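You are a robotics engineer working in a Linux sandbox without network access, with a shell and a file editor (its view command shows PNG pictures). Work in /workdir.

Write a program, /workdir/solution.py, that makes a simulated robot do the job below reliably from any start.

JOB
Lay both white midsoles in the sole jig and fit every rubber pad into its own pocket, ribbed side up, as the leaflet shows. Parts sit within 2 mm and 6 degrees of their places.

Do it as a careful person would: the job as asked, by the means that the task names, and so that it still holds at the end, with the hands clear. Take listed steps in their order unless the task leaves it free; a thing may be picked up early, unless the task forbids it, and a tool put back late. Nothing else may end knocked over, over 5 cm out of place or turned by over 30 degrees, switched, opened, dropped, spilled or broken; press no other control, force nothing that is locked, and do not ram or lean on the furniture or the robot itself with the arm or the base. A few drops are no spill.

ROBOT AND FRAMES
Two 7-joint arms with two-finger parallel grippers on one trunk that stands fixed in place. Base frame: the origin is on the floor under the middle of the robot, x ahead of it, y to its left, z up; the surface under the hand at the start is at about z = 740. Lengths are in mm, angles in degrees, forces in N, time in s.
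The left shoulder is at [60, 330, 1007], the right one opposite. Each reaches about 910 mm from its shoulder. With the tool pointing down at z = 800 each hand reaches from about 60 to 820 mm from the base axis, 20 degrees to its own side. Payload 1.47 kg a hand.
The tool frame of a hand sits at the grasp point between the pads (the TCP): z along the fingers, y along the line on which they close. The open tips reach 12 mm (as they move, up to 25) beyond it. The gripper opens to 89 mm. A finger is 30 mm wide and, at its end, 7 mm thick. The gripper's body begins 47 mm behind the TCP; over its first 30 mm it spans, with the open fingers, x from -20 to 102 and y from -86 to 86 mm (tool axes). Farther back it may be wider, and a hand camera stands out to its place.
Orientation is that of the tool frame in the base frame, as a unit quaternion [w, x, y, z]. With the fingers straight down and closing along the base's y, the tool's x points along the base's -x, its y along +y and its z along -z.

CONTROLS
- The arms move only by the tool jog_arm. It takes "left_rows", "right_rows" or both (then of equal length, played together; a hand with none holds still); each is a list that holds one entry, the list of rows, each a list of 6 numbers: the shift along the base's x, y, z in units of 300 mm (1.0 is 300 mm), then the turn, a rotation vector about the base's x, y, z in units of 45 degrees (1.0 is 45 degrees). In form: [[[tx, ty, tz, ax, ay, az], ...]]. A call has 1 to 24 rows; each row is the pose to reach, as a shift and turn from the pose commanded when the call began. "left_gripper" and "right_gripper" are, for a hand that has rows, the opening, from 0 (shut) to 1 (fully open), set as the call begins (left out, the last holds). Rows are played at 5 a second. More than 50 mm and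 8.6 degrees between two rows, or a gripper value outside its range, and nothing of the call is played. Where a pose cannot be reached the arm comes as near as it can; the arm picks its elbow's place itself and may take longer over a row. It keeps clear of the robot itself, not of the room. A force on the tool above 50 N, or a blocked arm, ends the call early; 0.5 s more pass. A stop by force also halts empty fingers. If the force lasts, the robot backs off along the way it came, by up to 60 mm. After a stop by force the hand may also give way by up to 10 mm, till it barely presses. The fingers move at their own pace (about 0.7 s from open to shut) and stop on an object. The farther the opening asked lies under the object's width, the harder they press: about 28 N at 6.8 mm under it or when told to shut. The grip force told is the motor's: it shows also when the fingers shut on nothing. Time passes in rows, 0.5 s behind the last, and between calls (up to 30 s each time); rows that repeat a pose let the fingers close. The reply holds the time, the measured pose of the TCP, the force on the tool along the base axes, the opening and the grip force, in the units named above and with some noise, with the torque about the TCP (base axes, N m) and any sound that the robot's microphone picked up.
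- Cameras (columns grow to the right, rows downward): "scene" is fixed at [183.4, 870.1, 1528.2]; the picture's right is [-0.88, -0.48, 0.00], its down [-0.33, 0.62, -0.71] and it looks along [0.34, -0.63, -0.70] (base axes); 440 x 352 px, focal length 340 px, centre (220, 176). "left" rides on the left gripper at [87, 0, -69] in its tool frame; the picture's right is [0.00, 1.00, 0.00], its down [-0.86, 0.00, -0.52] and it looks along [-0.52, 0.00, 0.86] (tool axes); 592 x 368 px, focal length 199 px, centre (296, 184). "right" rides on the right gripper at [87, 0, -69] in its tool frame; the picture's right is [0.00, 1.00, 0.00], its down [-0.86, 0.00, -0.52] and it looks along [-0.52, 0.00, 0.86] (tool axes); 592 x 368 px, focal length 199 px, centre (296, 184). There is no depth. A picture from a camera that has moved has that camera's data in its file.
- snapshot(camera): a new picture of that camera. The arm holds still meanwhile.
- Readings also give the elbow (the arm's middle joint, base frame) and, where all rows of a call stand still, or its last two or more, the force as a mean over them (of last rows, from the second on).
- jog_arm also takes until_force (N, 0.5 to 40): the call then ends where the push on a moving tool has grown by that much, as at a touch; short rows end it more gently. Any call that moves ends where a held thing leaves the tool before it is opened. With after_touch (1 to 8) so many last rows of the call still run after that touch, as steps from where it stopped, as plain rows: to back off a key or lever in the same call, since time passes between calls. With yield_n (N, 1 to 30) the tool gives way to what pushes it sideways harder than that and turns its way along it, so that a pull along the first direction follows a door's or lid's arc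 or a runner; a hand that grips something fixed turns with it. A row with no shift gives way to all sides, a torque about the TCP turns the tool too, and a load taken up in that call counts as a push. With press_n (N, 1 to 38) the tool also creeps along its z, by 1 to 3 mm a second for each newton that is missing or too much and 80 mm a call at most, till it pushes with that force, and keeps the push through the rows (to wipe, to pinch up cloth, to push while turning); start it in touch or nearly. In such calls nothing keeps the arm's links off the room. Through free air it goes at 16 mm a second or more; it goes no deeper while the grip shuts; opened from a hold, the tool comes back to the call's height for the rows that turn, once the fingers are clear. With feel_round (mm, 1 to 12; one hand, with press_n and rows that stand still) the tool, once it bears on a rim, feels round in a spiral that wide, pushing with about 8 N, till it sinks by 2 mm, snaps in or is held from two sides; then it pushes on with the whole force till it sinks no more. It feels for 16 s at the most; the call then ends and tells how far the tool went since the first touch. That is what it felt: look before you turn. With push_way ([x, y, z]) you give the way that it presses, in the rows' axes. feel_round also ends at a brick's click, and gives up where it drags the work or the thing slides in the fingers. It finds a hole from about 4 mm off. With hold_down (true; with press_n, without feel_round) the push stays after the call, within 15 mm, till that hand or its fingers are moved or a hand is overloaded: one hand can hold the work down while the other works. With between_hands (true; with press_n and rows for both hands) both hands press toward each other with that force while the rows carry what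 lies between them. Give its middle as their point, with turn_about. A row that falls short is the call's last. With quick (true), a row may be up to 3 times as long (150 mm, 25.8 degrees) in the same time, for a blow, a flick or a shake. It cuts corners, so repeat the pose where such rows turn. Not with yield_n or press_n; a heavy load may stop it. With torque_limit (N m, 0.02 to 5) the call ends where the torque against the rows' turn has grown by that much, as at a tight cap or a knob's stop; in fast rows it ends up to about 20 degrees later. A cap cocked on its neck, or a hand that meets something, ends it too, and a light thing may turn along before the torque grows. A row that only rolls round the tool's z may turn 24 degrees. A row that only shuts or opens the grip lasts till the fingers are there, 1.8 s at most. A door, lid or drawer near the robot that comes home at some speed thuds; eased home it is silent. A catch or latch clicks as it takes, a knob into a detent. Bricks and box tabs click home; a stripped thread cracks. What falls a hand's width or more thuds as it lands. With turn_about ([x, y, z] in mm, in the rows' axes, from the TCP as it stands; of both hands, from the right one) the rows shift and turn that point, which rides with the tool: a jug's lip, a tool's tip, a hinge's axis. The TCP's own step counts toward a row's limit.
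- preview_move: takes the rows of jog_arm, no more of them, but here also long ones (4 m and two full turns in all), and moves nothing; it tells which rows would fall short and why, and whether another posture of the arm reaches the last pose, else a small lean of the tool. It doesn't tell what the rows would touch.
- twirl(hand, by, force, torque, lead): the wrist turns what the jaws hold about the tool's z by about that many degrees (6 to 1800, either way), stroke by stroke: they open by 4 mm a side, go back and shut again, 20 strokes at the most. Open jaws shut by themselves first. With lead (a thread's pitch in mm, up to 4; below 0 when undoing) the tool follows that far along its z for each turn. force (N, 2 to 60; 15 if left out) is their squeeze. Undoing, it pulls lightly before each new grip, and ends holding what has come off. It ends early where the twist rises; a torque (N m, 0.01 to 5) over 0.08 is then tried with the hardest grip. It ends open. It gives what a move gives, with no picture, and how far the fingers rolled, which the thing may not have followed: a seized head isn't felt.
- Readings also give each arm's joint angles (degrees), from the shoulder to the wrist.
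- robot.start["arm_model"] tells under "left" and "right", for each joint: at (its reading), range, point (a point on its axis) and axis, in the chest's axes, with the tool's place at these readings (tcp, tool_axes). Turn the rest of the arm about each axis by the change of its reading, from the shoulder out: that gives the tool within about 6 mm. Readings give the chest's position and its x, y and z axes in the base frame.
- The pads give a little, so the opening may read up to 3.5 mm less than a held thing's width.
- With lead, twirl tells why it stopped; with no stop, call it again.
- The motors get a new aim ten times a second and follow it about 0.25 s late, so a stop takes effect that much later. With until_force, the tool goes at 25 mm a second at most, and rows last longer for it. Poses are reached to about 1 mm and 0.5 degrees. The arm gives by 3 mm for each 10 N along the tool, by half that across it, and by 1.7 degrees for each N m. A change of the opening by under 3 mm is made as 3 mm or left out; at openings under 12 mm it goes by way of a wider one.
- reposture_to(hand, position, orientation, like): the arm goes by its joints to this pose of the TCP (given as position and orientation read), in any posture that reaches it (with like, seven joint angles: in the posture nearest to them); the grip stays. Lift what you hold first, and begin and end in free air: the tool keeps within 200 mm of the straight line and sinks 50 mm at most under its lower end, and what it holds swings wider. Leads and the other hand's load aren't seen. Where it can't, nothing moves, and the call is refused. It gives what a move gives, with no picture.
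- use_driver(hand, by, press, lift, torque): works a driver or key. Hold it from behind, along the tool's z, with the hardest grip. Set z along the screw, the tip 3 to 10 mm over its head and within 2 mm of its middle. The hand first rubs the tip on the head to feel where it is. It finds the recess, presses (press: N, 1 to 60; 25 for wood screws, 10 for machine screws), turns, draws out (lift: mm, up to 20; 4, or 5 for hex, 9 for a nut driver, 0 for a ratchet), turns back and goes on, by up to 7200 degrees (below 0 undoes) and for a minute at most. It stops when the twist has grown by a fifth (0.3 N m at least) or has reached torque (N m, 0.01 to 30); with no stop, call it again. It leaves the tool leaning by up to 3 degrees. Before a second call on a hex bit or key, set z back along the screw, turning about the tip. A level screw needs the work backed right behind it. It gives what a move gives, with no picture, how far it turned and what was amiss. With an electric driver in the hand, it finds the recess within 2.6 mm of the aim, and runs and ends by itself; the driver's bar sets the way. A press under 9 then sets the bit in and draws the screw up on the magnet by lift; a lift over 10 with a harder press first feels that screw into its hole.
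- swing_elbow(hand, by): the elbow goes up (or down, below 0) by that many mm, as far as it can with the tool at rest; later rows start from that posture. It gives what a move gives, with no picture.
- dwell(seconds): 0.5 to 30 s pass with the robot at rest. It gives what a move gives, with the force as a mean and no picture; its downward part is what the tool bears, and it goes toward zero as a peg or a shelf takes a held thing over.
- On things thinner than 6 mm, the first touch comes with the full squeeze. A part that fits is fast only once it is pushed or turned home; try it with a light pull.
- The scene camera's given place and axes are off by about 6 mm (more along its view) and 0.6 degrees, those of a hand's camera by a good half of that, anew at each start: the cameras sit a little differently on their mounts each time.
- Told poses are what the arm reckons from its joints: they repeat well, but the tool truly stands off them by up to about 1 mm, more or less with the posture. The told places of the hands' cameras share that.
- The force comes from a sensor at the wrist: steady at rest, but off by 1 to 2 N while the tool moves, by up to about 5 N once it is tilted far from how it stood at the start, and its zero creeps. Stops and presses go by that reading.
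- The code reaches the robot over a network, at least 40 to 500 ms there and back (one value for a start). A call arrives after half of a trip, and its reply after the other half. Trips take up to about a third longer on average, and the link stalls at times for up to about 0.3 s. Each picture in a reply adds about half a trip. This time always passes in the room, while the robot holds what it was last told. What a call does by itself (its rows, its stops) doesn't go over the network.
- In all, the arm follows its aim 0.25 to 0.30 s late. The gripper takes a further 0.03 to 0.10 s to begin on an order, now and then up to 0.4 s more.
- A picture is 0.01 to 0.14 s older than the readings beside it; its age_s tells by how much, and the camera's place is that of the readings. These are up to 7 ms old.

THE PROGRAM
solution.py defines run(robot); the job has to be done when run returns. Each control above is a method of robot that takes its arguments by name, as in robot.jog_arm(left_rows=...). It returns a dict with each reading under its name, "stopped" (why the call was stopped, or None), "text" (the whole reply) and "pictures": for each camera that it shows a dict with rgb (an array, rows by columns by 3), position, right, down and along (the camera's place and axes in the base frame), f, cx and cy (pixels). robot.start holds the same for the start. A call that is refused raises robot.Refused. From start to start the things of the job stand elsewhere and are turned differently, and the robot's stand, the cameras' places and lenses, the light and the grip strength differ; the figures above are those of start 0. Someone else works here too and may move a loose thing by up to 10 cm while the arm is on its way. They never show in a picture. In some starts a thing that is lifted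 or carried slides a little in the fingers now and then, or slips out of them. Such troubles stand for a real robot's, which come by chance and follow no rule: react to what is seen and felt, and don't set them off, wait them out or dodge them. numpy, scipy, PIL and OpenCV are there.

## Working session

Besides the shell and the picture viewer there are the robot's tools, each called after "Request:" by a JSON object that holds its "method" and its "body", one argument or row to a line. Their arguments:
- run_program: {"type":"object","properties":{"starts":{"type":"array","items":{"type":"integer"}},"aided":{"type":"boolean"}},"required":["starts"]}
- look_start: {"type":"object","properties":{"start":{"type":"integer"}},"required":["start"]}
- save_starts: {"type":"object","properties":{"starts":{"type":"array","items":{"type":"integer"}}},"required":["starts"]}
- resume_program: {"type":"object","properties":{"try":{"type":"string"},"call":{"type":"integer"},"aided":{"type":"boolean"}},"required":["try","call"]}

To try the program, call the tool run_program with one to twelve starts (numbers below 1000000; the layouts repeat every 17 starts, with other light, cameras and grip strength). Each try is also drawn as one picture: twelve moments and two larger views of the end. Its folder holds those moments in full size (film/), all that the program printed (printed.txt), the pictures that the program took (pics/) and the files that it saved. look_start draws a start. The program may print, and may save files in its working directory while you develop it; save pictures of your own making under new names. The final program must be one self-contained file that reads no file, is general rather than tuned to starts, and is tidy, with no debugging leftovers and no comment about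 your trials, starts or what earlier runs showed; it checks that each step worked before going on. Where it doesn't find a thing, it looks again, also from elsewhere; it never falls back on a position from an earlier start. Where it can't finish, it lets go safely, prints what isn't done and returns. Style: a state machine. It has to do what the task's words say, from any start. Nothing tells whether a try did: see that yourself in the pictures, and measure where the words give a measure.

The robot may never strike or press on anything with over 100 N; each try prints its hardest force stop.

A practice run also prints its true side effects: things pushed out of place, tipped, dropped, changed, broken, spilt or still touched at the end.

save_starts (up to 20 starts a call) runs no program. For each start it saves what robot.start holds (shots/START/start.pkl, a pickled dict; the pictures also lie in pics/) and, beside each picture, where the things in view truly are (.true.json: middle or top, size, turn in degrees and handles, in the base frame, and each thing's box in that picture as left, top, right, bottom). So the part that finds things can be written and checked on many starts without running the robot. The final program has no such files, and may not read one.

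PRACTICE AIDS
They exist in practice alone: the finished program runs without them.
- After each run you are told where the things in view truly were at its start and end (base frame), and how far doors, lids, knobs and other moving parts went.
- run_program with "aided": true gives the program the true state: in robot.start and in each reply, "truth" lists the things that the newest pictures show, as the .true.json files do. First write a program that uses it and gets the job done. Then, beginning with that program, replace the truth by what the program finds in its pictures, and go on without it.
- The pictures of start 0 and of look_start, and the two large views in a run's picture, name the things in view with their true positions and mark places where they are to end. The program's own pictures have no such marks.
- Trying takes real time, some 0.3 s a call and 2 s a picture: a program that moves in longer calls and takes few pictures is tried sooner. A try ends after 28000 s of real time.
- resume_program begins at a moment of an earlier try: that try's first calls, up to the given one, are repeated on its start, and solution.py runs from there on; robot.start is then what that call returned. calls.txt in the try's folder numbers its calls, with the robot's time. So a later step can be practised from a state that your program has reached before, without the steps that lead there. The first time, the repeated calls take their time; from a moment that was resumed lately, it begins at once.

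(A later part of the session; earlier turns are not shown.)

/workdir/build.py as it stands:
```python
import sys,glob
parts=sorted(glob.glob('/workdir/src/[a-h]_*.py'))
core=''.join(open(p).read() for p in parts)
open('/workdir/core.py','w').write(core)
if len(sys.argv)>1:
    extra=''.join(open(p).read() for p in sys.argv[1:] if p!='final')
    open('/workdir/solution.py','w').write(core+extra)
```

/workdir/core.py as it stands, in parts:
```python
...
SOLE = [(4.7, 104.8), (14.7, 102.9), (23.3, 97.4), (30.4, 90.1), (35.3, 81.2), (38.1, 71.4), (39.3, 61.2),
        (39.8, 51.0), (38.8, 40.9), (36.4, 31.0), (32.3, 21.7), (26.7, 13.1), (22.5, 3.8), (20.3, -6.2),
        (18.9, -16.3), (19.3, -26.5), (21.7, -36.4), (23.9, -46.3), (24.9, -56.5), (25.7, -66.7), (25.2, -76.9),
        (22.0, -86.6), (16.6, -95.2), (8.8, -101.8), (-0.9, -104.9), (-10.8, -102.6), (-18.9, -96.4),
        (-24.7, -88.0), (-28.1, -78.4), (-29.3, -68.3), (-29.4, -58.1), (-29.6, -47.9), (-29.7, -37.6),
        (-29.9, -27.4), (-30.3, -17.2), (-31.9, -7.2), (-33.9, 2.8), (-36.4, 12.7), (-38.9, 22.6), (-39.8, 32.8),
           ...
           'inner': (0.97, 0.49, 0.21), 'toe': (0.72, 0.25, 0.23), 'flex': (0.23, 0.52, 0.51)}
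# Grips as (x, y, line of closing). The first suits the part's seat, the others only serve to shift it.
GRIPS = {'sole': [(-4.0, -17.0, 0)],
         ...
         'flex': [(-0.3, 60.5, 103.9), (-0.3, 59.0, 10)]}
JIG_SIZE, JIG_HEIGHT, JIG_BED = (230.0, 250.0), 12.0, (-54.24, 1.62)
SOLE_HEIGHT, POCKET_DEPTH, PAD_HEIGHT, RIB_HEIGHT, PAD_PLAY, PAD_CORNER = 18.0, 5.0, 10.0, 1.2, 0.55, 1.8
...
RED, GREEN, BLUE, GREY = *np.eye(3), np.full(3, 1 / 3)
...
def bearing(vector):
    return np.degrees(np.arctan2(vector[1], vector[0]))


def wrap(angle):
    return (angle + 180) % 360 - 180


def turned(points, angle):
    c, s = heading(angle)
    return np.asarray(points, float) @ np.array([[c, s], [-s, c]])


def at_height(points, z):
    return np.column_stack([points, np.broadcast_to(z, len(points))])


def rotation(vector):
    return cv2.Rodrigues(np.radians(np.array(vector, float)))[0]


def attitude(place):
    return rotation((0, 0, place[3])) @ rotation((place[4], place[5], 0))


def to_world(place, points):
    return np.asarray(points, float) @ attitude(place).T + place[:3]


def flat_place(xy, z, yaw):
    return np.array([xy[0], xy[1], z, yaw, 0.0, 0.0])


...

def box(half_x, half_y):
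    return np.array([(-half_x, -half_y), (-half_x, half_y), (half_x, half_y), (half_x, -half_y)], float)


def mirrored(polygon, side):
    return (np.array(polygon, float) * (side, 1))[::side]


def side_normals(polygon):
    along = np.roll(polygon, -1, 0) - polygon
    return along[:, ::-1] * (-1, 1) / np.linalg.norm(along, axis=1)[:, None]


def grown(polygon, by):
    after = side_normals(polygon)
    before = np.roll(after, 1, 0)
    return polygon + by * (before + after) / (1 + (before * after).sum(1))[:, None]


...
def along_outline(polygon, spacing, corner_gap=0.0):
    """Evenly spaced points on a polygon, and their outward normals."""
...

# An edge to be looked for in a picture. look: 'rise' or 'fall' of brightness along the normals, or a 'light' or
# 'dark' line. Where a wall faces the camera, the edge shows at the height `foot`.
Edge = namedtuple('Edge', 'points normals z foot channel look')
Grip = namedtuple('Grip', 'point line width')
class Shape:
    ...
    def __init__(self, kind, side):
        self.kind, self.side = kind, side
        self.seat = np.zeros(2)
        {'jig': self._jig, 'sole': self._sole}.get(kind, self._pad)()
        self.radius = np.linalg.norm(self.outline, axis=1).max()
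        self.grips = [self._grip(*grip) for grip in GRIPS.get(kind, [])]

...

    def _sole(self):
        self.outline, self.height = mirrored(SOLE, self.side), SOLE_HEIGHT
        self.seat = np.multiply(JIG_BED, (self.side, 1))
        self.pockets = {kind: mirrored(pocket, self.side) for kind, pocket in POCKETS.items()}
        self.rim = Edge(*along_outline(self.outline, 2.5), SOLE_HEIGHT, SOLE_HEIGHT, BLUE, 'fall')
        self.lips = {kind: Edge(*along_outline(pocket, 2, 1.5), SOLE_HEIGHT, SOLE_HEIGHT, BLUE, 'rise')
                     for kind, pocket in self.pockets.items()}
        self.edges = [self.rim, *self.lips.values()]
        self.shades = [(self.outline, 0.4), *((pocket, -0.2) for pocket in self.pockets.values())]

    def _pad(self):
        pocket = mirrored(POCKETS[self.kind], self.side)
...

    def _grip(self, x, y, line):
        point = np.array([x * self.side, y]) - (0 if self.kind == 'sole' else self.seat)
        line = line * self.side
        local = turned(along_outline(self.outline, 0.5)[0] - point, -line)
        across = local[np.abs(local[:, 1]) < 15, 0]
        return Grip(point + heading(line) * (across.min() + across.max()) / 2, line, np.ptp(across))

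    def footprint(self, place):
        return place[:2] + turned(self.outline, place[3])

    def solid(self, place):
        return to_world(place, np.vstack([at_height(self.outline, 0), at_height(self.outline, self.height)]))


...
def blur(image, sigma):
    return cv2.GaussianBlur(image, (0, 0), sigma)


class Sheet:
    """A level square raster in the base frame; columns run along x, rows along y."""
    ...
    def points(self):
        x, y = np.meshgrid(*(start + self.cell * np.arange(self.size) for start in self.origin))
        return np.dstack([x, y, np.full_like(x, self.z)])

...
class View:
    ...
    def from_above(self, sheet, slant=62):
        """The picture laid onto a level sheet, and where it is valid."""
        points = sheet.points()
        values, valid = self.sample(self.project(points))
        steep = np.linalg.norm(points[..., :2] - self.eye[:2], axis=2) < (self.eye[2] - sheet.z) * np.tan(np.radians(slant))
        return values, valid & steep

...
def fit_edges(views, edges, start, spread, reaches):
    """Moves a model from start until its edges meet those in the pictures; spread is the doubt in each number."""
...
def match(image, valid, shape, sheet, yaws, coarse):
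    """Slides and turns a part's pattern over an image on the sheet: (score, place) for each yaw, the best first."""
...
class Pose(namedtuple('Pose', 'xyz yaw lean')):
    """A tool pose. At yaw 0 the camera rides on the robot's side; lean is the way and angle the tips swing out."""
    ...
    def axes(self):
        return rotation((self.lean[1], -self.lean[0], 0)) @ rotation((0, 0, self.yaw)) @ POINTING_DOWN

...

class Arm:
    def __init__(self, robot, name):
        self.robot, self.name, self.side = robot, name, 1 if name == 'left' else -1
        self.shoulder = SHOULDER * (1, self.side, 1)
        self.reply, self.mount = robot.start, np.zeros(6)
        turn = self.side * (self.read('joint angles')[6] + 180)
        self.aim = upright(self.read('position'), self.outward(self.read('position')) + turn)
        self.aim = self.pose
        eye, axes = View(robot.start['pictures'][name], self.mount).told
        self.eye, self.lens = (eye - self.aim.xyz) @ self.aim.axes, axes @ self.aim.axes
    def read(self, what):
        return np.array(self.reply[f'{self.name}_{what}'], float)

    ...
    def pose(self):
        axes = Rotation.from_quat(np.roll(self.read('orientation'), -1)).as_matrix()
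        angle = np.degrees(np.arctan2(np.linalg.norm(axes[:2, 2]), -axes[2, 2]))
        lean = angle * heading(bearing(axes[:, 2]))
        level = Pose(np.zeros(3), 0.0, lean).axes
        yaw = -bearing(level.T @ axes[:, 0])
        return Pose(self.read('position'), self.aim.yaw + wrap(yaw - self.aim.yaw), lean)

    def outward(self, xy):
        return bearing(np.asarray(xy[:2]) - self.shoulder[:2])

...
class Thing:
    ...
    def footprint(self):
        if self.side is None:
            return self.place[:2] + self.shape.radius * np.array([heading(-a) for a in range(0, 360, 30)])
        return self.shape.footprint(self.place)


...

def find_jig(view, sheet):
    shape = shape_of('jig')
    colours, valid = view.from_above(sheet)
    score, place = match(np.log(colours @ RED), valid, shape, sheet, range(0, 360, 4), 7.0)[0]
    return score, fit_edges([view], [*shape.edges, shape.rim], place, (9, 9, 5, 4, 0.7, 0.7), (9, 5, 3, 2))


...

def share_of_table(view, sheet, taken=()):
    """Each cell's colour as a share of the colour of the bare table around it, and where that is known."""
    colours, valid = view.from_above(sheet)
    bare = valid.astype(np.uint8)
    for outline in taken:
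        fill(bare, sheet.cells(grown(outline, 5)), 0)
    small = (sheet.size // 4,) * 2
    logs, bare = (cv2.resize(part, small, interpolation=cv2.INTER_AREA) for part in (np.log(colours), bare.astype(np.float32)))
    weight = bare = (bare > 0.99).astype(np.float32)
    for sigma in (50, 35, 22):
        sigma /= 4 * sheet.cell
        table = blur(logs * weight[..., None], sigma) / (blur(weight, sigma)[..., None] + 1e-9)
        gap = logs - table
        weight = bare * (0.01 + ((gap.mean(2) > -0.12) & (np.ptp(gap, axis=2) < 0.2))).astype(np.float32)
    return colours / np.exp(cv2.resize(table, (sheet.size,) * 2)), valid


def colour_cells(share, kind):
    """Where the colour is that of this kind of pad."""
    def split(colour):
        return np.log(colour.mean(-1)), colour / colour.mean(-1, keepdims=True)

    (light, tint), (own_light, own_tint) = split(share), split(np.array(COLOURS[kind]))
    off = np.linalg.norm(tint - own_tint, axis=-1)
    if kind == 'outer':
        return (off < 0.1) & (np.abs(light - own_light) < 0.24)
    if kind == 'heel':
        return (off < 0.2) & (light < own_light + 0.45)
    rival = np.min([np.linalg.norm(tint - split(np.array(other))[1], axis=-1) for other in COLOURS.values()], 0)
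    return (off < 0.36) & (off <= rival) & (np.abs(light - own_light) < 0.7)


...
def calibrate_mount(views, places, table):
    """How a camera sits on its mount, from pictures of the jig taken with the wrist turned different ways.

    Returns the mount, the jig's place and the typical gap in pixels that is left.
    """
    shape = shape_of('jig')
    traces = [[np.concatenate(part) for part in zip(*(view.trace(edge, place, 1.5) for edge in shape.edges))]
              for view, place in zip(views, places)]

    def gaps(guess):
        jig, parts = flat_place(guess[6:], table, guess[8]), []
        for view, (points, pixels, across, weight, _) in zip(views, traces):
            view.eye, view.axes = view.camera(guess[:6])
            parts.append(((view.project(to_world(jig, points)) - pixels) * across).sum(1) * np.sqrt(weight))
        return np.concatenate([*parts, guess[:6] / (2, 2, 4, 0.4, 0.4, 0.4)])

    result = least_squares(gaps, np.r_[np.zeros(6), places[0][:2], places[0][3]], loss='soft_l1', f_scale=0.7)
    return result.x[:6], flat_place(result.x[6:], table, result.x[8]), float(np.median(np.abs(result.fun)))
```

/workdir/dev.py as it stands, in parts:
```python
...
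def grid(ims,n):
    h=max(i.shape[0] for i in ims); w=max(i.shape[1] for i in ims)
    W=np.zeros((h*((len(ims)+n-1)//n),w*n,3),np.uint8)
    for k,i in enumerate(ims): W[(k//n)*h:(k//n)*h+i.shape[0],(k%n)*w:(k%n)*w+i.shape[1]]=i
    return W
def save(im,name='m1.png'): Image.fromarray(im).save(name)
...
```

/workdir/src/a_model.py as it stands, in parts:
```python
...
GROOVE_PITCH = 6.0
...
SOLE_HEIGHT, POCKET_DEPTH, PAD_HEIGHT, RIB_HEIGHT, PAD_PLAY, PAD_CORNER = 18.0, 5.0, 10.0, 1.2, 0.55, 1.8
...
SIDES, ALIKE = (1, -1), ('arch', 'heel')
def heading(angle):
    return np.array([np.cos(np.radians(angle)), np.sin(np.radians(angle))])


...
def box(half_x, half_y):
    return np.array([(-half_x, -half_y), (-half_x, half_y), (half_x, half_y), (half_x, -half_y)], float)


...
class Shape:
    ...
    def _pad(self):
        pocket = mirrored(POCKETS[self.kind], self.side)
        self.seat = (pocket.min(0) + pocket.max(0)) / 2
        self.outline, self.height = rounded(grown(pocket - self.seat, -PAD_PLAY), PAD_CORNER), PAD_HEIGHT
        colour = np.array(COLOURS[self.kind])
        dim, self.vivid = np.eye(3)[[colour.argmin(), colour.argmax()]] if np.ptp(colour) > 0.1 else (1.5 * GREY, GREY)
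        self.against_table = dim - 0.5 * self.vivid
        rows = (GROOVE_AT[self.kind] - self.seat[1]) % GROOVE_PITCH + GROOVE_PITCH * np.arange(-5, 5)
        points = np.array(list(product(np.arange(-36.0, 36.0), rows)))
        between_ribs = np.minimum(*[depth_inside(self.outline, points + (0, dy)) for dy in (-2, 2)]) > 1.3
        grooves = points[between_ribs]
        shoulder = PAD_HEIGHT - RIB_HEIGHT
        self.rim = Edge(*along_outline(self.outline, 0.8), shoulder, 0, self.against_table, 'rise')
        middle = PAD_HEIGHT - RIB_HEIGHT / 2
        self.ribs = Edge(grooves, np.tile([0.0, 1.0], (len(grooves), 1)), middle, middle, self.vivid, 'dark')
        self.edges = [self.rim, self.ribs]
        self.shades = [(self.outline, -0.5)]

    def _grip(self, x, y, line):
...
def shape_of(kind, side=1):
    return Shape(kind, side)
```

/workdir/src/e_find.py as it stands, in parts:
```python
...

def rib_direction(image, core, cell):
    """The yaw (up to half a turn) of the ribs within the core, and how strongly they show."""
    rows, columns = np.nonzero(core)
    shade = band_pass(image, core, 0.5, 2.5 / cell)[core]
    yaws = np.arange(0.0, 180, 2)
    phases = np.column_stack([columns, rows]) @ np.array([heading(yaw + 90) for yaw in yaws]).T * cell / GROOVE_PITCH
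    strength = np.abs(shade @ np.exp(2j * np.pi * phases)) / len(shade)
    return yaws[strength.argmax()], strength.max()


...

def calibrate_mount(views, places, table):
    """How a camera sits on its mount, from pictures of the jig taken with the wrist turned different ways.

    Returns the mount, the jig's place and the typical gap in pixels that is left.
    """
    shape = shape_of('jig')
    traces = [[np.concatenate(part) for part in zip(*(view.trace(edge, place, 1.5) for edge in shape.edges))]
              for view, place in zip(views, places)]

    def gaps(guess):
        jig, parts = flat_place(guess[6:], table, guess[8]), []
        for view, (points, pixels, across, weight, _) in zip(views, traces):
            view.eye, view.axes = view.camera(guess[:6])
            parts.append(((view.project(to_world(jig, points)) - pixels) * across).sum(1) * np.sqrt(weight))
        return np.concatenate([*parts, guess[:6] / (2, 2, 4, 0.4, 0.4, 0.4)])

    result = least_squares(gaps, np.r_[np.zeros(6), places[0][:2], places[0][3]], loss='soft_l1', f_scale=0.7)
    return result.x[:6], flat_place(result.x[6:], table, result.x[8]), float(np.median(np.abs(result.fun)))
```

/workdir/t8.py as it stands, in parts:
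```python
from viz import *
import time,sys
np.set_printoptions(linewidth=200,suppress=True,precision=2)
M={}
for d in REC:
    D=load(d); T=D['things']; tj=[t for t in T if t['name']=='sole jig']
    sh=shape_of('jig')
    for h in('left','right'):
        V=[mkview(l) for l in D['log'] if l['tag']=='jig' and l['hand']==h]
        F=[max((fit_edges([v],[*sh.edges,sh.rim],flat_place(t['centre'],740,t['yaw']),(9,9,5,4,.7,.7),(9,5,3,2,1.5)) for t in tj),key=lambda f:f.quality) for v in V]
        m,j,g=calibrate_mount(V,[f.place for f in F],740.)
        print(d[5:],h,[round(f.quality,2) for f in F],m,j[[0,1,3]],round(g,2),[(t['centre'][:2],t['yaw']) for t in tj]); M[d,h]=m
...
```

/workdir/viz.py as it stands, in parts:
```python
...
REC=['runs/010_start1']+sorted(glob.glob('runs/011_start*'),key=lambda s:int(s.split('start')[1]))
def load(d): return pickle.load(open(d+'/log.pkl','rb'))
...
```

```bash
cd /workdir && python - <<'EOF'
p='src/a_model.py'; s=open(p).read()
s=s.replace("        self.shades = [(self.outline, -0.5)]\n","        self.shades = [(point + box(0.5, 0.9), -1.0) for point in grooves]\n")
open(p,'w').write(s)
p='src/e_find.py'; s=open(p).read()
old=s[s.index("def rib_direction"):s.index("def calibrate_mount")]
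new='''def rib_direction(grooves, offsets):
    """The yaw (up to half a turn) of the ribs around the middle of a sheet, and how strongly they show."""
    window = np.exp(-(offsets ** 2).sum(2) / (2 * 9.0 ** 2))
    shade = ((grooves - np.average(grooves, weights=window)) * window / window.sum()).ravel()
    yaws = np.arange(0.0, 180, 2)
    phases = offsets.reshape(-1, 2) @ np.array([heading(yaw + 90) for yaw in yaws]).T / GROOVE_PITCH
    strength = np.abs(shade @ np.exp(2j * np.pi * phases))
    return yaws[strength.argmax()], strength.max()


def identify_pad(view, kind, near, z):
    """Which of the pair lies there, and how: the readings (side, fit), the best first, and how its ribs show."""
    sheet = Sheet(near, shape_of(kind).radius + 12, z + PAD_HEIGHT, 0.7)
    colours, valid = view.from_above(sheet)
    image = blur(np.log(colours @ shape_of(kind).vivid), 0.7).astype(np.float32)
    grooves = valid * (image - cv2.morphologyEx(image, cv2.MORPH_CLOSE, cv2.getStructuringElement(cv2.MORPH_ELLIPSE, (7, 7))))
    yaw, ribs = rib_direction(grooves, sheet.points()[..., :2] - near)
    readings = []
    for side in SIDES if kind not in ALIKE else (1,):
        shape = shape_of(kind, side)
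        for _, place in match(grooves, valid, shape, sheet, (yaw, yaw - 180), 3.0):
            readings.append((side, fit_edges([view], shape.edges, place, (3, 3, 0, 4, 0, 0), (2.5, 1.5, 1))))
    return sorted(readings, key=lambda reading: reading[1].misfit), ribs


'''
s=s.replace(old,new)
open(p,'w').write(s)
EOF
python build.py; python t9.py
```

```text
011_start3 outer [425.0, -147.0] -1 q 0.82 mis 0.29 lead 0.07 [0.68 0.13] -0.6 ribs 0.09 slant 8
011_start4 outer [343.0, -134.0, 745.0] no blob
011_start11 outer [664.0, -279.0] -1 q 0.85 mis 0.24 lead 0.07 [-0.19  0.63] -0.5 ribs 0.08 slant 7
22.174993991851807
arch 26 min [ 0.96  0.01  0.42 -1.13 -1.07 -0.63  0.06  6.07  0.9 ] max [ 1.    0.06  0.62  0.97  0.97  1.18  0.14 12.4   0.98]
heel 26 min [ 0.81  0.05  0.29 -1.48 -1.56 -0.89  0.1   5.12  0.89] max [ 0.99  0.21  0.51  0.91  1.42  1.3   0.24 12.61  0.97]
outer 25 min [ 0.82  0.08  0.07 -1.09 -1.53 -0.89  0.07  6.31  0.82] max [ 0.97  0.29  0.41  1.09  0.96  0.78  0.16 12.63  1.  ]
inner 26 min [ 0.94  0.01  0.2  -1.07 -1.61 -0.99  0.05  3.    0.79] max [ 1.    0.08  0.28  1.62  1.37  0.88  0.1  12.28  0.97]
toe 26 min [ 0.95  0.02  0.32 -1.57 -1.23 -0.89  0.04  2.96  0.49] max [ 1.    0.07  0.52  1.2   0.98  1.41  0.09 12.15  0.94]
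flex 26 min [ 0.91  0.02  0.09 -1.31 -1.51 -0.77  0.05  6.49  0.79] max [ 1.    0.09  0.17  0.86  0.85  0.68  0.11 12.29  0.98]
```

```bash
cd /workdir && python -c "
import numpy as np,pickle,collections
print(np.round(np.load('pins.npy'),1))
from viz import *
C=collections.defaultdict(list)
for d in REC:
    T=load(d)['things']; j=[t for t in T if t['name']=='sole jig'][0]
    for t in T: C[t['name']].append((int(np.hypot(*(np.array(t['centre'][:2])-j['centre'][:2]))),t['size'],t['foot_top_z'][1],t['centre'][0],t['centre'][1]-j['centre'][1]))
for k,v in C.items(): print(k,len(v),'dist',min(x[0] for x in v),max(x[0] for x in v),v[0][1],'top',max(x[2] for x in v),'x',min(x[3] for x in v),max(x[3] for x in v),'dy',min(x[4] for x in v),max(x[4] for x in v))
D=load(REC[4]); S=[l for l in D['log'] if l['tag']=='survey']
dev.save(dev.grid([S[i]['pic']['rgb'] for i in (0,1,2,3,7,8,9,10)],2))
"
```

```text
[[[[ 78  96 102]
   [ 79  96 103]
   [ 79  96 103]
   ...
   [ 83  98 107]
   [ 82  97 108]
   [ 81  97 107]]

  [[ 79  96 103]
   [ 79  96 104]
   [ 79  96 104]
   ...
   [ 84  98 108]
   [ 82  97 107]
   [ 81  97 107]]

  [[ 78  96 104]
   [ 79  96 104]
   [ 79  96 104]
   ...
   [ 83  98 106]
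   [ 82  97 107]
   [ 82  97 107]]

  ...

  [[ 90 109 121]
   [ 91 109 123]
   [ 91 109 122]
   ...
   [207 215 208]
   [207 212 205]
   [202 208 201]]

  [[ 90 108 122]
   [ 91 108 122]
   [ 91 109 122]
   ...
   [220 228 219]
   [216 224 215]
   [204 212 206]]

  [[ 90 108 122]
   [ 90 108 122]
   [ 91 108 122]
   ...
   [225 229 220]
   [224 228 218]
   [221 226 216]]]


 [[[ 87  95  93]
   [ 81  88  87]
   [ 77  87  87]
   ...
   [ 84  99 101]
   [ 83  97 102]
   [ 83  97 102]]

  [[ 89  97  94]
   [ 81  90  90]
   [ 78  88  90]
   ...
   [ 83  97 101]
   [ 82  97 101]
   [ 82  96 100]]

  [[ 93 100  98]
   [ 84  91  92]
   [ 79  89  90]
   ...
   [ 82  96  99]
   [ 81  96  99]
   [ 81  96  99]]

  ...

  [[115 126 126]
   [109 123 126]
   [105 122 127]
   ...
   [186 196 191]
   [189 198 192]
   [195 201 197]]

  [[112 123 125]
   [108 121 125]
   [103 122 127]
   ...
   [181 190 184]
   [179 189 185]
   [183 195 188]]

  [[110 124 125]
   [108 119 122]
   [102 120 126]
   ...
   [171 176 170]
   [173 180 174]
   [181 190 185]]]


 [[[ 40  45  42]
   [ 42  48  45]
   [ 47  51  50]
   ...
   [100 117 122]
   [102 116 121]
   [102 117 122]]

  [[ 40  45  42]
   [ 43  48  45]
   [ 47  51  50]
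   ...
   [ 96 115 120]
   [ 96 115 120]
   [ 96 114 121]]

  [[ 40  45  42]
   [ 43  48  45]
   [ 47  52  50]
   ...
   [ 94 113 119]
   [ 94 113 120]
   [ 94 112 120]]

  ...

  [[ 99 104 100]
   [ 99 104 100]
   [108 111 105]
   ...
   [140 150 149]
   [135 146 146]
   [140 150 147]]

  [[ 99 105 101]
   [100 105 101]
   [108 111 105]
   ...
   [128 137 141]
   [133 144 143]
   [142 152 149]]

  [[101 106 101]
   [100 106 101]
   [108 112 105]
   ...
   [150 159 155]
   [152 162 159]
   [147 157 162]]]]
sole jig 13 dist 0 0 [230.0, 250.0, 26.0] top 766.0 x 590.0 640.0 dy 0.0 0.0
midsole 26 dist 180 363 [80.0, 210.0, 18.0] top 758.0 x 324.0 678.0 dy -216.0 239.0
heel pad 26 dist 208 481 [43.0, 46.0, 10.0] top 750.0 x 382.0 920.0 dy -403.0 422.0
arch plate 26 dist 206 461 [31.0, 44.0, 10.0] top 750.0 x 392.0 878.0 dy -324.0 432.0
inner ball pad 26 dist 210 451 [33.0, 35.0, 10.0] top 750.0 x 380.0 903.0 dy -391.0 429.0
outer ball pad 26 dist 164 435 [31.0, 34.0, 10.0] top 750.0 x 317.0 819.0 dy -367.0 430.0
flex pad 26 dist 230 490 [68.0, 32.0, 10.0] top 750.0 x 322.0 872.0 dy -391.0 457.0
toe pad 26 dist 196 466 [55.0, 31.0, 10.0] top 750.0 x 321.0 893.0 dy -365.0 441.0
leaflet 13 dist 266 300 [420.0, 193.0, 265.0] top 1005.0 x 856.0 924.0 dy -53.0 95.0
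heel lift 24 dist 501 527 [57.0, 62.0, 7.0] top 747.0 x 500.0 737.0 dy 498.0 518.0
```

View /workdir/m1.png

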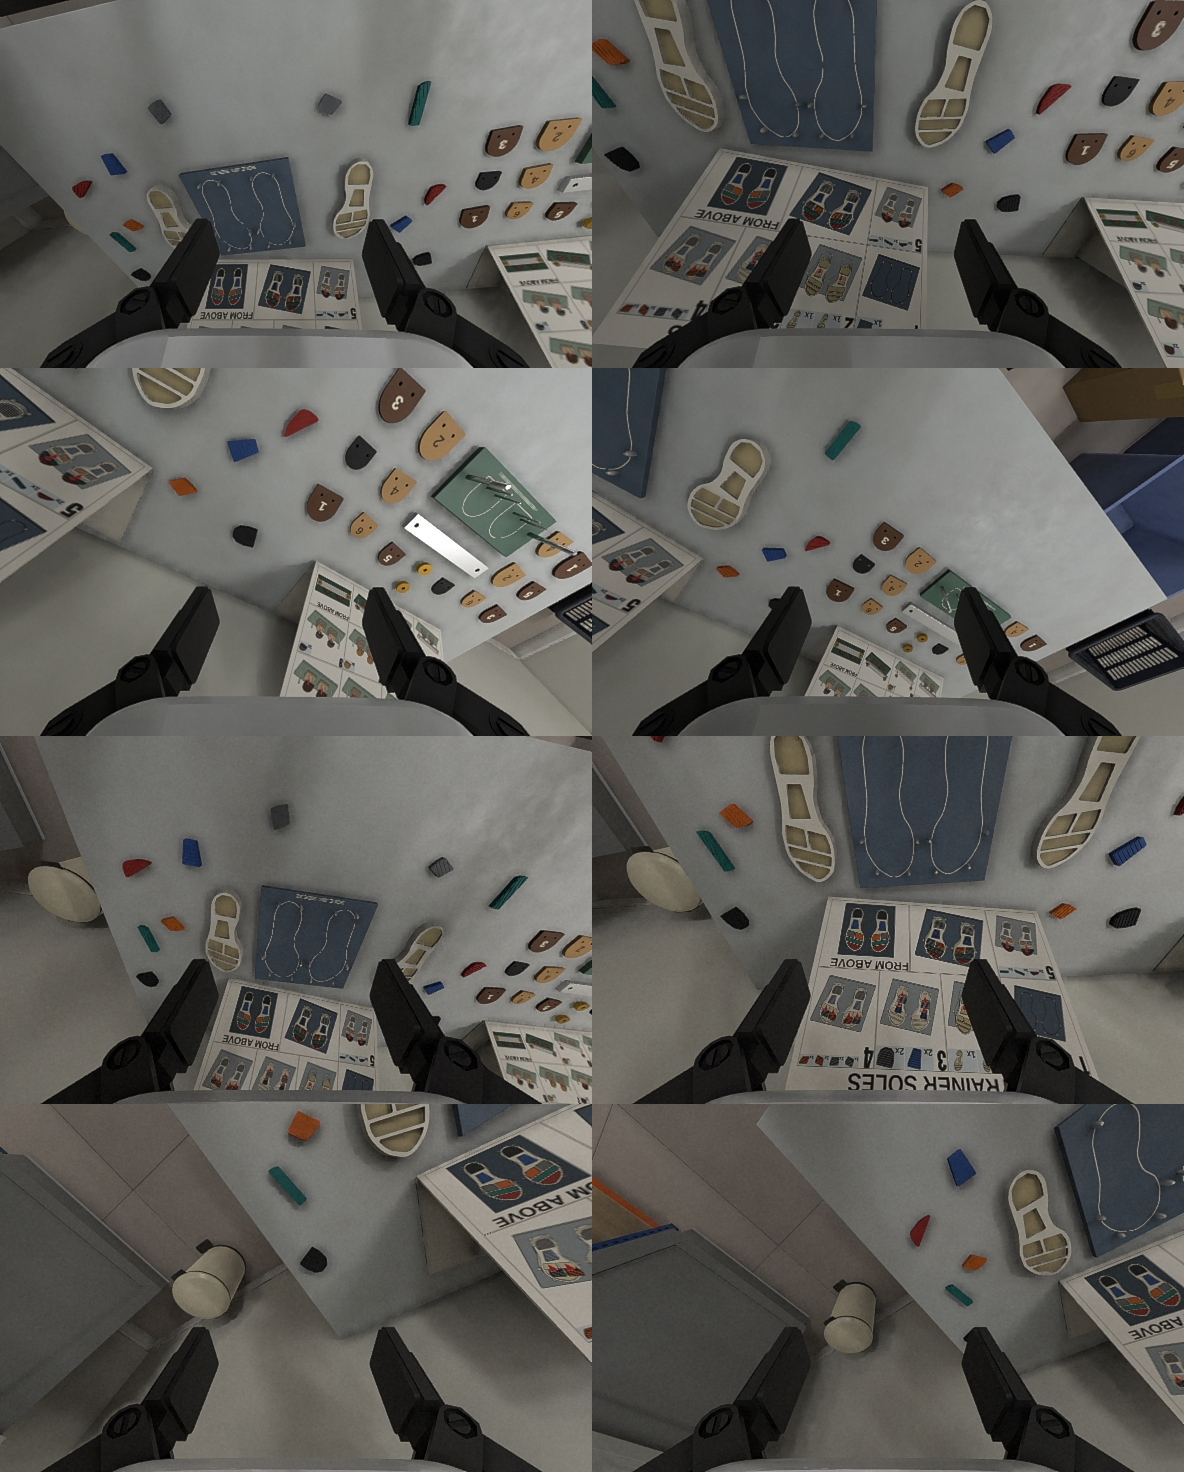

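```bash
cd /workdir && python - <<'EOF'
p='src/a_model.py'; s=open(p).read()
old=s[s.index("# Grips as (x, y, line"):s.index("JIG_SIZE,")]
new='''# The grip (x, y, line of closing) with which the fingers have room at the part's seat.
SEAT_GRIPS = {'sole': (-4.0, -17.0, 0), 'arch': (-5.7, -19.0, 90), 'heel': (-1.7, -75.7, 90),
              'outer': (-18.3, 29.0, 103.9), 'inner': (16.8, 37.7, 103.9), 'toe': (4.0, 86.5, 103.9),
              'flex': (-0.3, 60.5, 103.9)}
ORDER = ('sole', 'arch', 'heel', 'outer', 'inner', 'toe', 'flex')
'''
s=s.replace(old,new)
s=s.replace("JIG_SIZE, JIG_HEIGHT, JIG_BED = (230.0, 250.0), 12.0, (-54.24, 1.62)","JIG_SIZE, JIG_HEIGHT, JIG_BED, PIN_HEIGHT = (230.0, 250.0), 12.0, (-54.24, 1.62), 14.0")
s=s.replace('''def flat_place(xy, z, yaw):''','''def place_from(origin, axes):
    x, y, z, w = Rotation.from_matrix(axes).as_quat()
    yaw = wrap(2 * bearing((w, z)))
    return np.r_[origin, yaw, Rotation.from_matrix(rotation((0, 0, -yaw)) @ axes).as_rotvec(degrees=True)[:2]]


def flat_place(xy, z, yaw):''')
s=s.replace('''def box(half_x, half_y):''','''def apart(place, other):
    """The level distance and the turn between two places."""
    return np.linalg.norm(place[:2] - other[:2]), abs(wrap(place[3] - other[3]))


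def box(half_x, half_y):''')
s=s.replace('''# An edge to be looked''','''def gap_outside(polygon, points):
    """How far each point keeps off the convex hull of a polygon, at least (negative inside)."""
    hull = cv2.convexHull(np.asarray(polygon, np.float32), clockwise=True)[:, 0].astype(float)
    normals = side_normals(hull)
    return (points[:, :2] @ normals.T - (hull * normals).sum(1)).max(1)


# An edge to be looked''')
old=s[s.index("        {'jig': self._jig"):s.index("    def _sole(self)")]
new='''        {'jig': self._jig, 'plate': self._plate, 'sole': self._sole}.get(kind, self._pad)()
        self.radius = np.linalg.norm(self.outline, axis=1).max()

    def _plate(self):
        """The jig as it shows once midsoles cover the lines on it."""
        self.outline, self.height = box(JIG_SIZE[0] / 2, JIG_SIZE[1] / 2), JIG_HEIGHT
        self.rim = Edge(*along_outline(self.outline, 3, 5), JIG_HEIGHT, 0, RED, 'rise')
        self.edges, self.shades = [self.rim], [(self.outline, -0.5)]

    def _jig(self):
        self._plate()
        self.beds = {side: mirrored(np.add(SOLE, JIG_BED), side) for side in SIDES}
        self.lines = {side: Edge(*along_outline(bed, 2.5), JIG_HEIGHT, JIG_HEIGHT, RED, 'light')
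                      for side, bed in self.beds.items()}
        self.edges += self.lines.values()
        self.shades += [(grown(bed, by), by / 1.8) for bed in self.beds.values() for by in (0.9, -0.9)]

'''
s=s.replace(old,new)
s=s.replace('''for pocket in self.pockets.values())]
''','''for pocket in self.pockets.values())]
        self.grips = [self._seat_grip(np.zeros(2))]
''')
s=s.replace('''for point in grooves]
''','''for point in grooves]
        self.grips = [self._seat_grip(self.seat), *filter(None, map(self._free_grip, range(0, 180, 6)))]
''')
old=s[s.index("    def _grip(self"):s.index("    def footprint(self")]
new='''    def _seat_grip(self, origin):
        x, y, line = SEAT_GRIPS[self.kind]
        point, line = np.array([x * self.side, y]) - origin, line * self.side
        local = turned(along_outline(self.outline, 0.5)[0] - point, -line)
        across = local[np.abs(local[:, 1]) < 15, 0]
        return Grip(point + heading(line) * (across.min() + across.max()) / 2, line, np.ptp(across))

    def _free_grip(self, line):
        """The grip along this line, if the jaws would meet the part at spots that face each other."""
        across, along = turned(along_outline(self.outline, 0.5)[0], -line).T
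        spots = along[across < across.min() + 0.8], along[across > across.max() - 0.8]
        begin, end = max(spot.min() for spot in spots), min(spot.max() for spot in spots)
        if begin - end < min(0.2 * np.ptp(across), 7):
            return Grip(turned([(across.min() + across.max()) / 2, (begin + end) / 2], line), line, np.ptp(across))
        return None

'''
s=s.replace(old,new)
s=s.replace('''    def solid(self, place):
        return to_world(place, np.vstack([at_height(self.outline, 0), at_height(self.outline, self.height)]))
''','''    def solid(self, place, foot=0.0):
        return to_world(place, np.vstack([at_height(self.outline, foot), at_height(self.outline, self.height)]))
''')
s=s.replace("    x, y, z, w = Rotation.from_matrix(axes).as_quat()\n","    *_, z, w = Rotation.from_matrix(axes).as_quat()\n")
open(p,'w').write(s)

p='src/c_arm.py'; s=open(p).read()
s=s.replace('''class Arm:
''','''def pose_from(xyz, axes, near_yaw):
    lean = np.degrees(np.arctan2(np.linalg.norm(axes[:2, 2]), -axes[2, 2])) * heading(bearing(axes[:, 2]))
    yaw = -bearing(Pose(xyz, 0.0, lean).axes.T @ axes[:, 0])
    return Pose(xyz, near_yaw + wrap(yaw - near_yaw), lean)


class Arm:
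''')
old=s[s.index("        angle = np.degrees(np.arctan2(np.linalg.norm(axes[:2, 2]), -axes[2, 2]))\n        lean = angle"):s.index("    def outward(self")]
s=s.replace(old,"        return pose_from(self.read('position'), axes, self.aim.yaw)\n\n")
open(p,'w').write(s)

p='src/e_find.py'; s=open(p).read()
old=s[s.index("def find_jig"):s.index("def share_of_table")]
new='''def find_part(view, shape, sheet, yaws):
    """The best fit of the jig or of a midsole on a sheet."""
    colours, valid = view.from_above(sheet)
    channel, coarse, reaches = (BLUE, 5.0, (4, 2.5, 1.5)) if shape.kind == 'sole' else (RED, 7.0, (9, 5, 3, 2))
    place = match(np.log(colours @ channel), valid, shape, sheet, yaws, coarse)[0][1]
    return fit_edges([view], shape.edges, place, (8, 8, 4, 4, 0.6, 0.6), reaches)


'''
s=s.replace(old,new)
s=s.replace("for edge in shape.edges))]\n              for view, place","for edge in shape.lines.values()))]\n              for view, place")
s=s.replace('''        table = blur(logs * weight[..., None], sigma) / (blur(weight, sigma)[..., None] + 1e-9)
''','''        table = (blur(logs * weight[..., None], sigma) + 1e-3 * typical) / (blur(weight, sigma)[..., None] + 1e-3)
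''').replace('''    for sigma in (50, 35, 22):''','''    typical = np.median(logs[bare >= bare.max()], 0)
    for sigma in (50, 35, 22):''')
s=s.replace("(np.abs(light - own_light) < 0.24)","(np.abs(light - own_light + 0.04) < 0.28)")
open(p,'w').write(s)
EOF
python build.py; python - <<'EOF'
import sys; sys.path.insert(0,'/workdir')
from core import *
print(gap_outside(box(10,10),np.array([[0,0.],[15,0],[0,-12]])), gap_outside(box(10,10)[::-1],np.array([[0,0.],[15,0],[0,-12]])))
for k in ORDER:
    s=shape_of(k,1); print(k,round(s.radius,1),[(round(g.line),round(g.width,1),np.round(g.point,1).tolist()) for g in s.grips])
p=np.array([1,2,3,150,5,-7.]); print(place_from(p[:3],attitude(p)))
EOF
python t9.py; python t8.py | head -4
```

```text
[-10.   5.   2.] [-10.   5.   2.]
sole 104.9 [(0, np.float64(54.1), [-5.9, -17.0])]
arch 26.1 [(90, np.float64(43.8), [0.0, 0.0]), (0, np.float64(31.1), [0.0, 17.7]), (6, np.float64(30.9), [0.2, 17.7]), (54, np.float64(49.1), [2.6, 0.0]), (60, np.float64(49.4), [2.8, -0.1]), (66, np.float64(49.3), [2.6, 0.0]), (72, np.float64(48.6), [2.8, -0.1]), (78, np.float64(47.5), [2.6, 0.0]), (84, np.float64(45.9), [2.6, 0.0]), (90, np.float64(43.8), [0.1, 0.0]), (96, np.float64(45.8), [-2.9, 0.0]), (102, np.float64(47.4), [-2.6, 0.0]), (108, np.float64(48.6), [-2.6, 0.0]), (114, np.float64(49.2), [-2.6, 0.0]), (120, np.float64(49.4), [-2.7, 0.1]), (126, np.float64(49.0), [-2.7, 0.1]), (174, np.float64(30.9), [-0.2, 17.8])]
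heel 29.9 [(90, np.float64(45.5), [0.0, 0.0]), (0, np.float64(42.7), [0.0, 9.5]), (6, np.float64(43.4), [0.1, 8.0]), (12, np.float64(44.7), [-0.2, 11.2]), (36, np.float64(51.4), [1.1, 4.5]), (42, np.float64(51.8), [1.2, 4.3]), (48, np.float64(52.0), [2.5, 3.0]), (54, np.float64(52.6), [4.2, 1.2]), (60, np.float64(52.7), [5.8, 0.0]), (66, np.float64(52.3), [5.8, 0.0]), (72, np.float64(51.3), [5.6, 0.1]), (84, np.float64(47.8), [5.8, 0.0]), (90, np.float64(45.5), [0.1, 0.0]), (96, np.float64(47.9), [-5.4, 0.0]), (108, np.float64(51.4), [-5.7, 0.0]), (114, np.float64(52.3), [-5.7, 0.0]), (120, np.float64(52.8), [-5.7, 0.0]), (126, np.float64(52.7), [-4.2, 1.1]), (132, np.float64(52.1), [-2.5, 2.9]), (138, np.float64(51.8), [-1.2, 4.3]), (144, np.float64(51.4), [-1.1, 4.4]), (150, np.float64(50.4), [-1.0, 4.6]), (168, np.float64(44.6), [0.2, 11.0]), (174, np.float64(43.3), [-0.1, 7.2])]
outer 21.9 [(104, np.float64(27.0), [0.9, -0.2]), (0, np.float64(30.8), [0.0, 2.6]), (6, np.float64(32.1), [0.0, 7.1]), (12, np.float64(33.4), [0.1, 6.3]), (18, np.float64(35.3), [0.4, 4.1]), (36, np.float64(40.3), [1.6, 0.1]), (42, np.float64(41.2), [1.6, 0.0]), (48, np.float64(41.6), [1.6, 0.0]), (54, np.float64(41.6), [1.7, -0.1]), (60, np.float64(41.3), [1.7, -0.1]), (66, np.float64(40.5), [1.7, -0.1]), (102, np.float64(27.9), [-0.2, -0.5]), (108, np.float64(28.5), [-0.4, -0.6]), (132, np.float64(34.6), [0.0, -0.4]), (138, np.float64(35.4), [0.0, -0.4]), (144, np.float64(35.7), [0.0, -0.4]), (150, np.float64(35.7), [0.0, -0.4]), (156, np.float64(35.4), [0.0, -0.4]), (162, np.float64(34.7), [0.0, -0.4]), (168, np.float64(33.7), [0.1, -0.2]), (174, np.float64(32.4), [0.1, 0.1])]
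inner 23.1 [(104, np.float64(27.0), [-0.9, -0.2]), (0, np.float64(32.7), [-0.1, 6.5]), (36, np.float64(45.4), [-0.1, 0.0]), (42, np.float64(46.0), [-0.1, 0.0]), (48, np.float64(46.2), [-0.1, 0.0]), (54, np.float64(45.9), [-0.1, 0.0]), (60, np.float64(45.1), [-0.1, -0.0]), (102, np.float64(28.1), [-1.0, -0.2]), (108, np.float64(28.2), [-2.7, -0.7]), (120, np.float64(31.3), [-2.5, -0.6]), (126, np.float64(32.4), [-2.5, -0.6]), (132, np.float64(33.2), [-2.5, -0.6]), (138, np.float64(33.7), [-2.5, -0.6]), (144, np.float64(33.8), [-2.3, -0.4]), (150, np.float64(33.6), [-2.1, 0.1]), (156, np.float64(33.1), [-1.5, 1.5]), (162, np.float64(32.3), [-1.1, 3.4]), (168, np.float64(32.4), [-0.8, 4.2]), (174, np.float64(32.4), [-0.5, 5.0])]
toe 30.3 [(104, np.float64(23.5), [3.7, 4.1]), (6, np.float64(56.0), [0.5, -6.8]), (12, np.float64(56.5), [0.4, -6.9]), (18, np.float64(56.4), [-0.1, -5.2]), (24, np.float64(55.7), [-0.4, -5.0]), (30, np.float64(54.7), [-0.7, -4.6]), (108, np.float64(24.8), [10.6, 5.5])]
flex 37.2 [(104, np.float64(16.3), [-0.1, 0.4]), (0, np.float64(68.1), [-0.2, -2.3]), (6, np.float64(69.4), [-0.4, -3.8]), (12, np.float64(70.4), [-0.2, -4.9]), (18, np.float64(71.6), [-0.8, -1.4]), (24, np.float64(72.0), [-1.2, -0.0]), (30, np.float64(71.8), [-1.2, 0.1])]
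[  1.   2.   3. 150.   5.  -7.]
010_start1 outer [755.0, -11.0] -1 q 0.71 mis 0.4 lead 0.06 [-2.13  0.99] -0.8 ribs 0.08 slant 9
011_start3 outer [425.0, -147.0] -1 q 0.81 mis 0.3 lead 0.06 [0.66 0.16] -0.5 ribs 0.09 slant 8
011_start11 outer [664.0, -279.0] -1 q 0.85 mis 0.24 lead 0.07 [-0.19  0.63] -0.5 ribs 0.08 slant 7
21.024399042129517
arch 26 min [ 0.96  0.01  0.42 -1.13 -1.07 -0.63  0.06  6.07  0.9 ] max [ 1.    0.06  0.62  0.97  0.97  1.18  0.14 12.4   0.98]
heel 26 min [ 0.81  0.05  0.29 -1.48 -1.56 -0.89  0.1   5.12  0.89] max [ 0.99  0.21  0.51  0.91  1.42  1.3   0.24 12.61  0.97]
outer 26 min [ 0.71  0.08  0.06 -2.13 -1.55 -0.86  0.07  6.31  0.95] max [ 0.97  0.4   0.41  1.09  0.99  0.79  0.16 12.63  1.  ]
inner 26 min [ 0.94  0.01  0.2  -1.07 -1.61 -0.99  0.05  3.    0.79] max [ 1.    0.08  0.28  1.62  1.37  0.88  0.1  12.28  0.97]
toe 26 min [ 0.95  0.02  0.32 -1.57 -1.23 -0.89  0.04  2.96  0.49] max [ 1.    0.07  0.52  1.2   0.98  1.41  0.09 12.15  0.94]
flex 26 min [ 0.91  0.02  0.09 -1.31 -1.51 -0.77  0.05  6.49  0.79] max [ 1.    0.09  0.17  0.86  0.85  0.68  0.11 12.29  0.98]
010_start1 left [0.96, 0.93, 0.96, 0.93] [-1.52  3.69 -0.65  0.26  0.12  0.09] [590.59   9.21 -90.04] 0.17 [([590.0, 10.0], -90.0)]
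010_start1 right [0.94, 0.94, 0.95, 0.93] [-1.04 -1.51 -0.72  0.28  0.04  0.01] [590.03   9.55 -90.13] 0.14 [([590.0, 10.0], -90.0)]
011_start0 left [0.95, 0.94, 0.95, 0.93] [ 0.57  2.2   2.22 -0.03 -0.15 -0.05] [590.66 159.12 -89.97] 0.14 [([590.0, 160.0], -90.0)]
011_start0 right [0.95, 0.93, 0.98, 0.93] [ 3.02 -1.   10.09 -0.08  0.04 -0.38] [592.03 159.76 -90.15] 0.16 [([590.0, 160.0], -90.0)]
```

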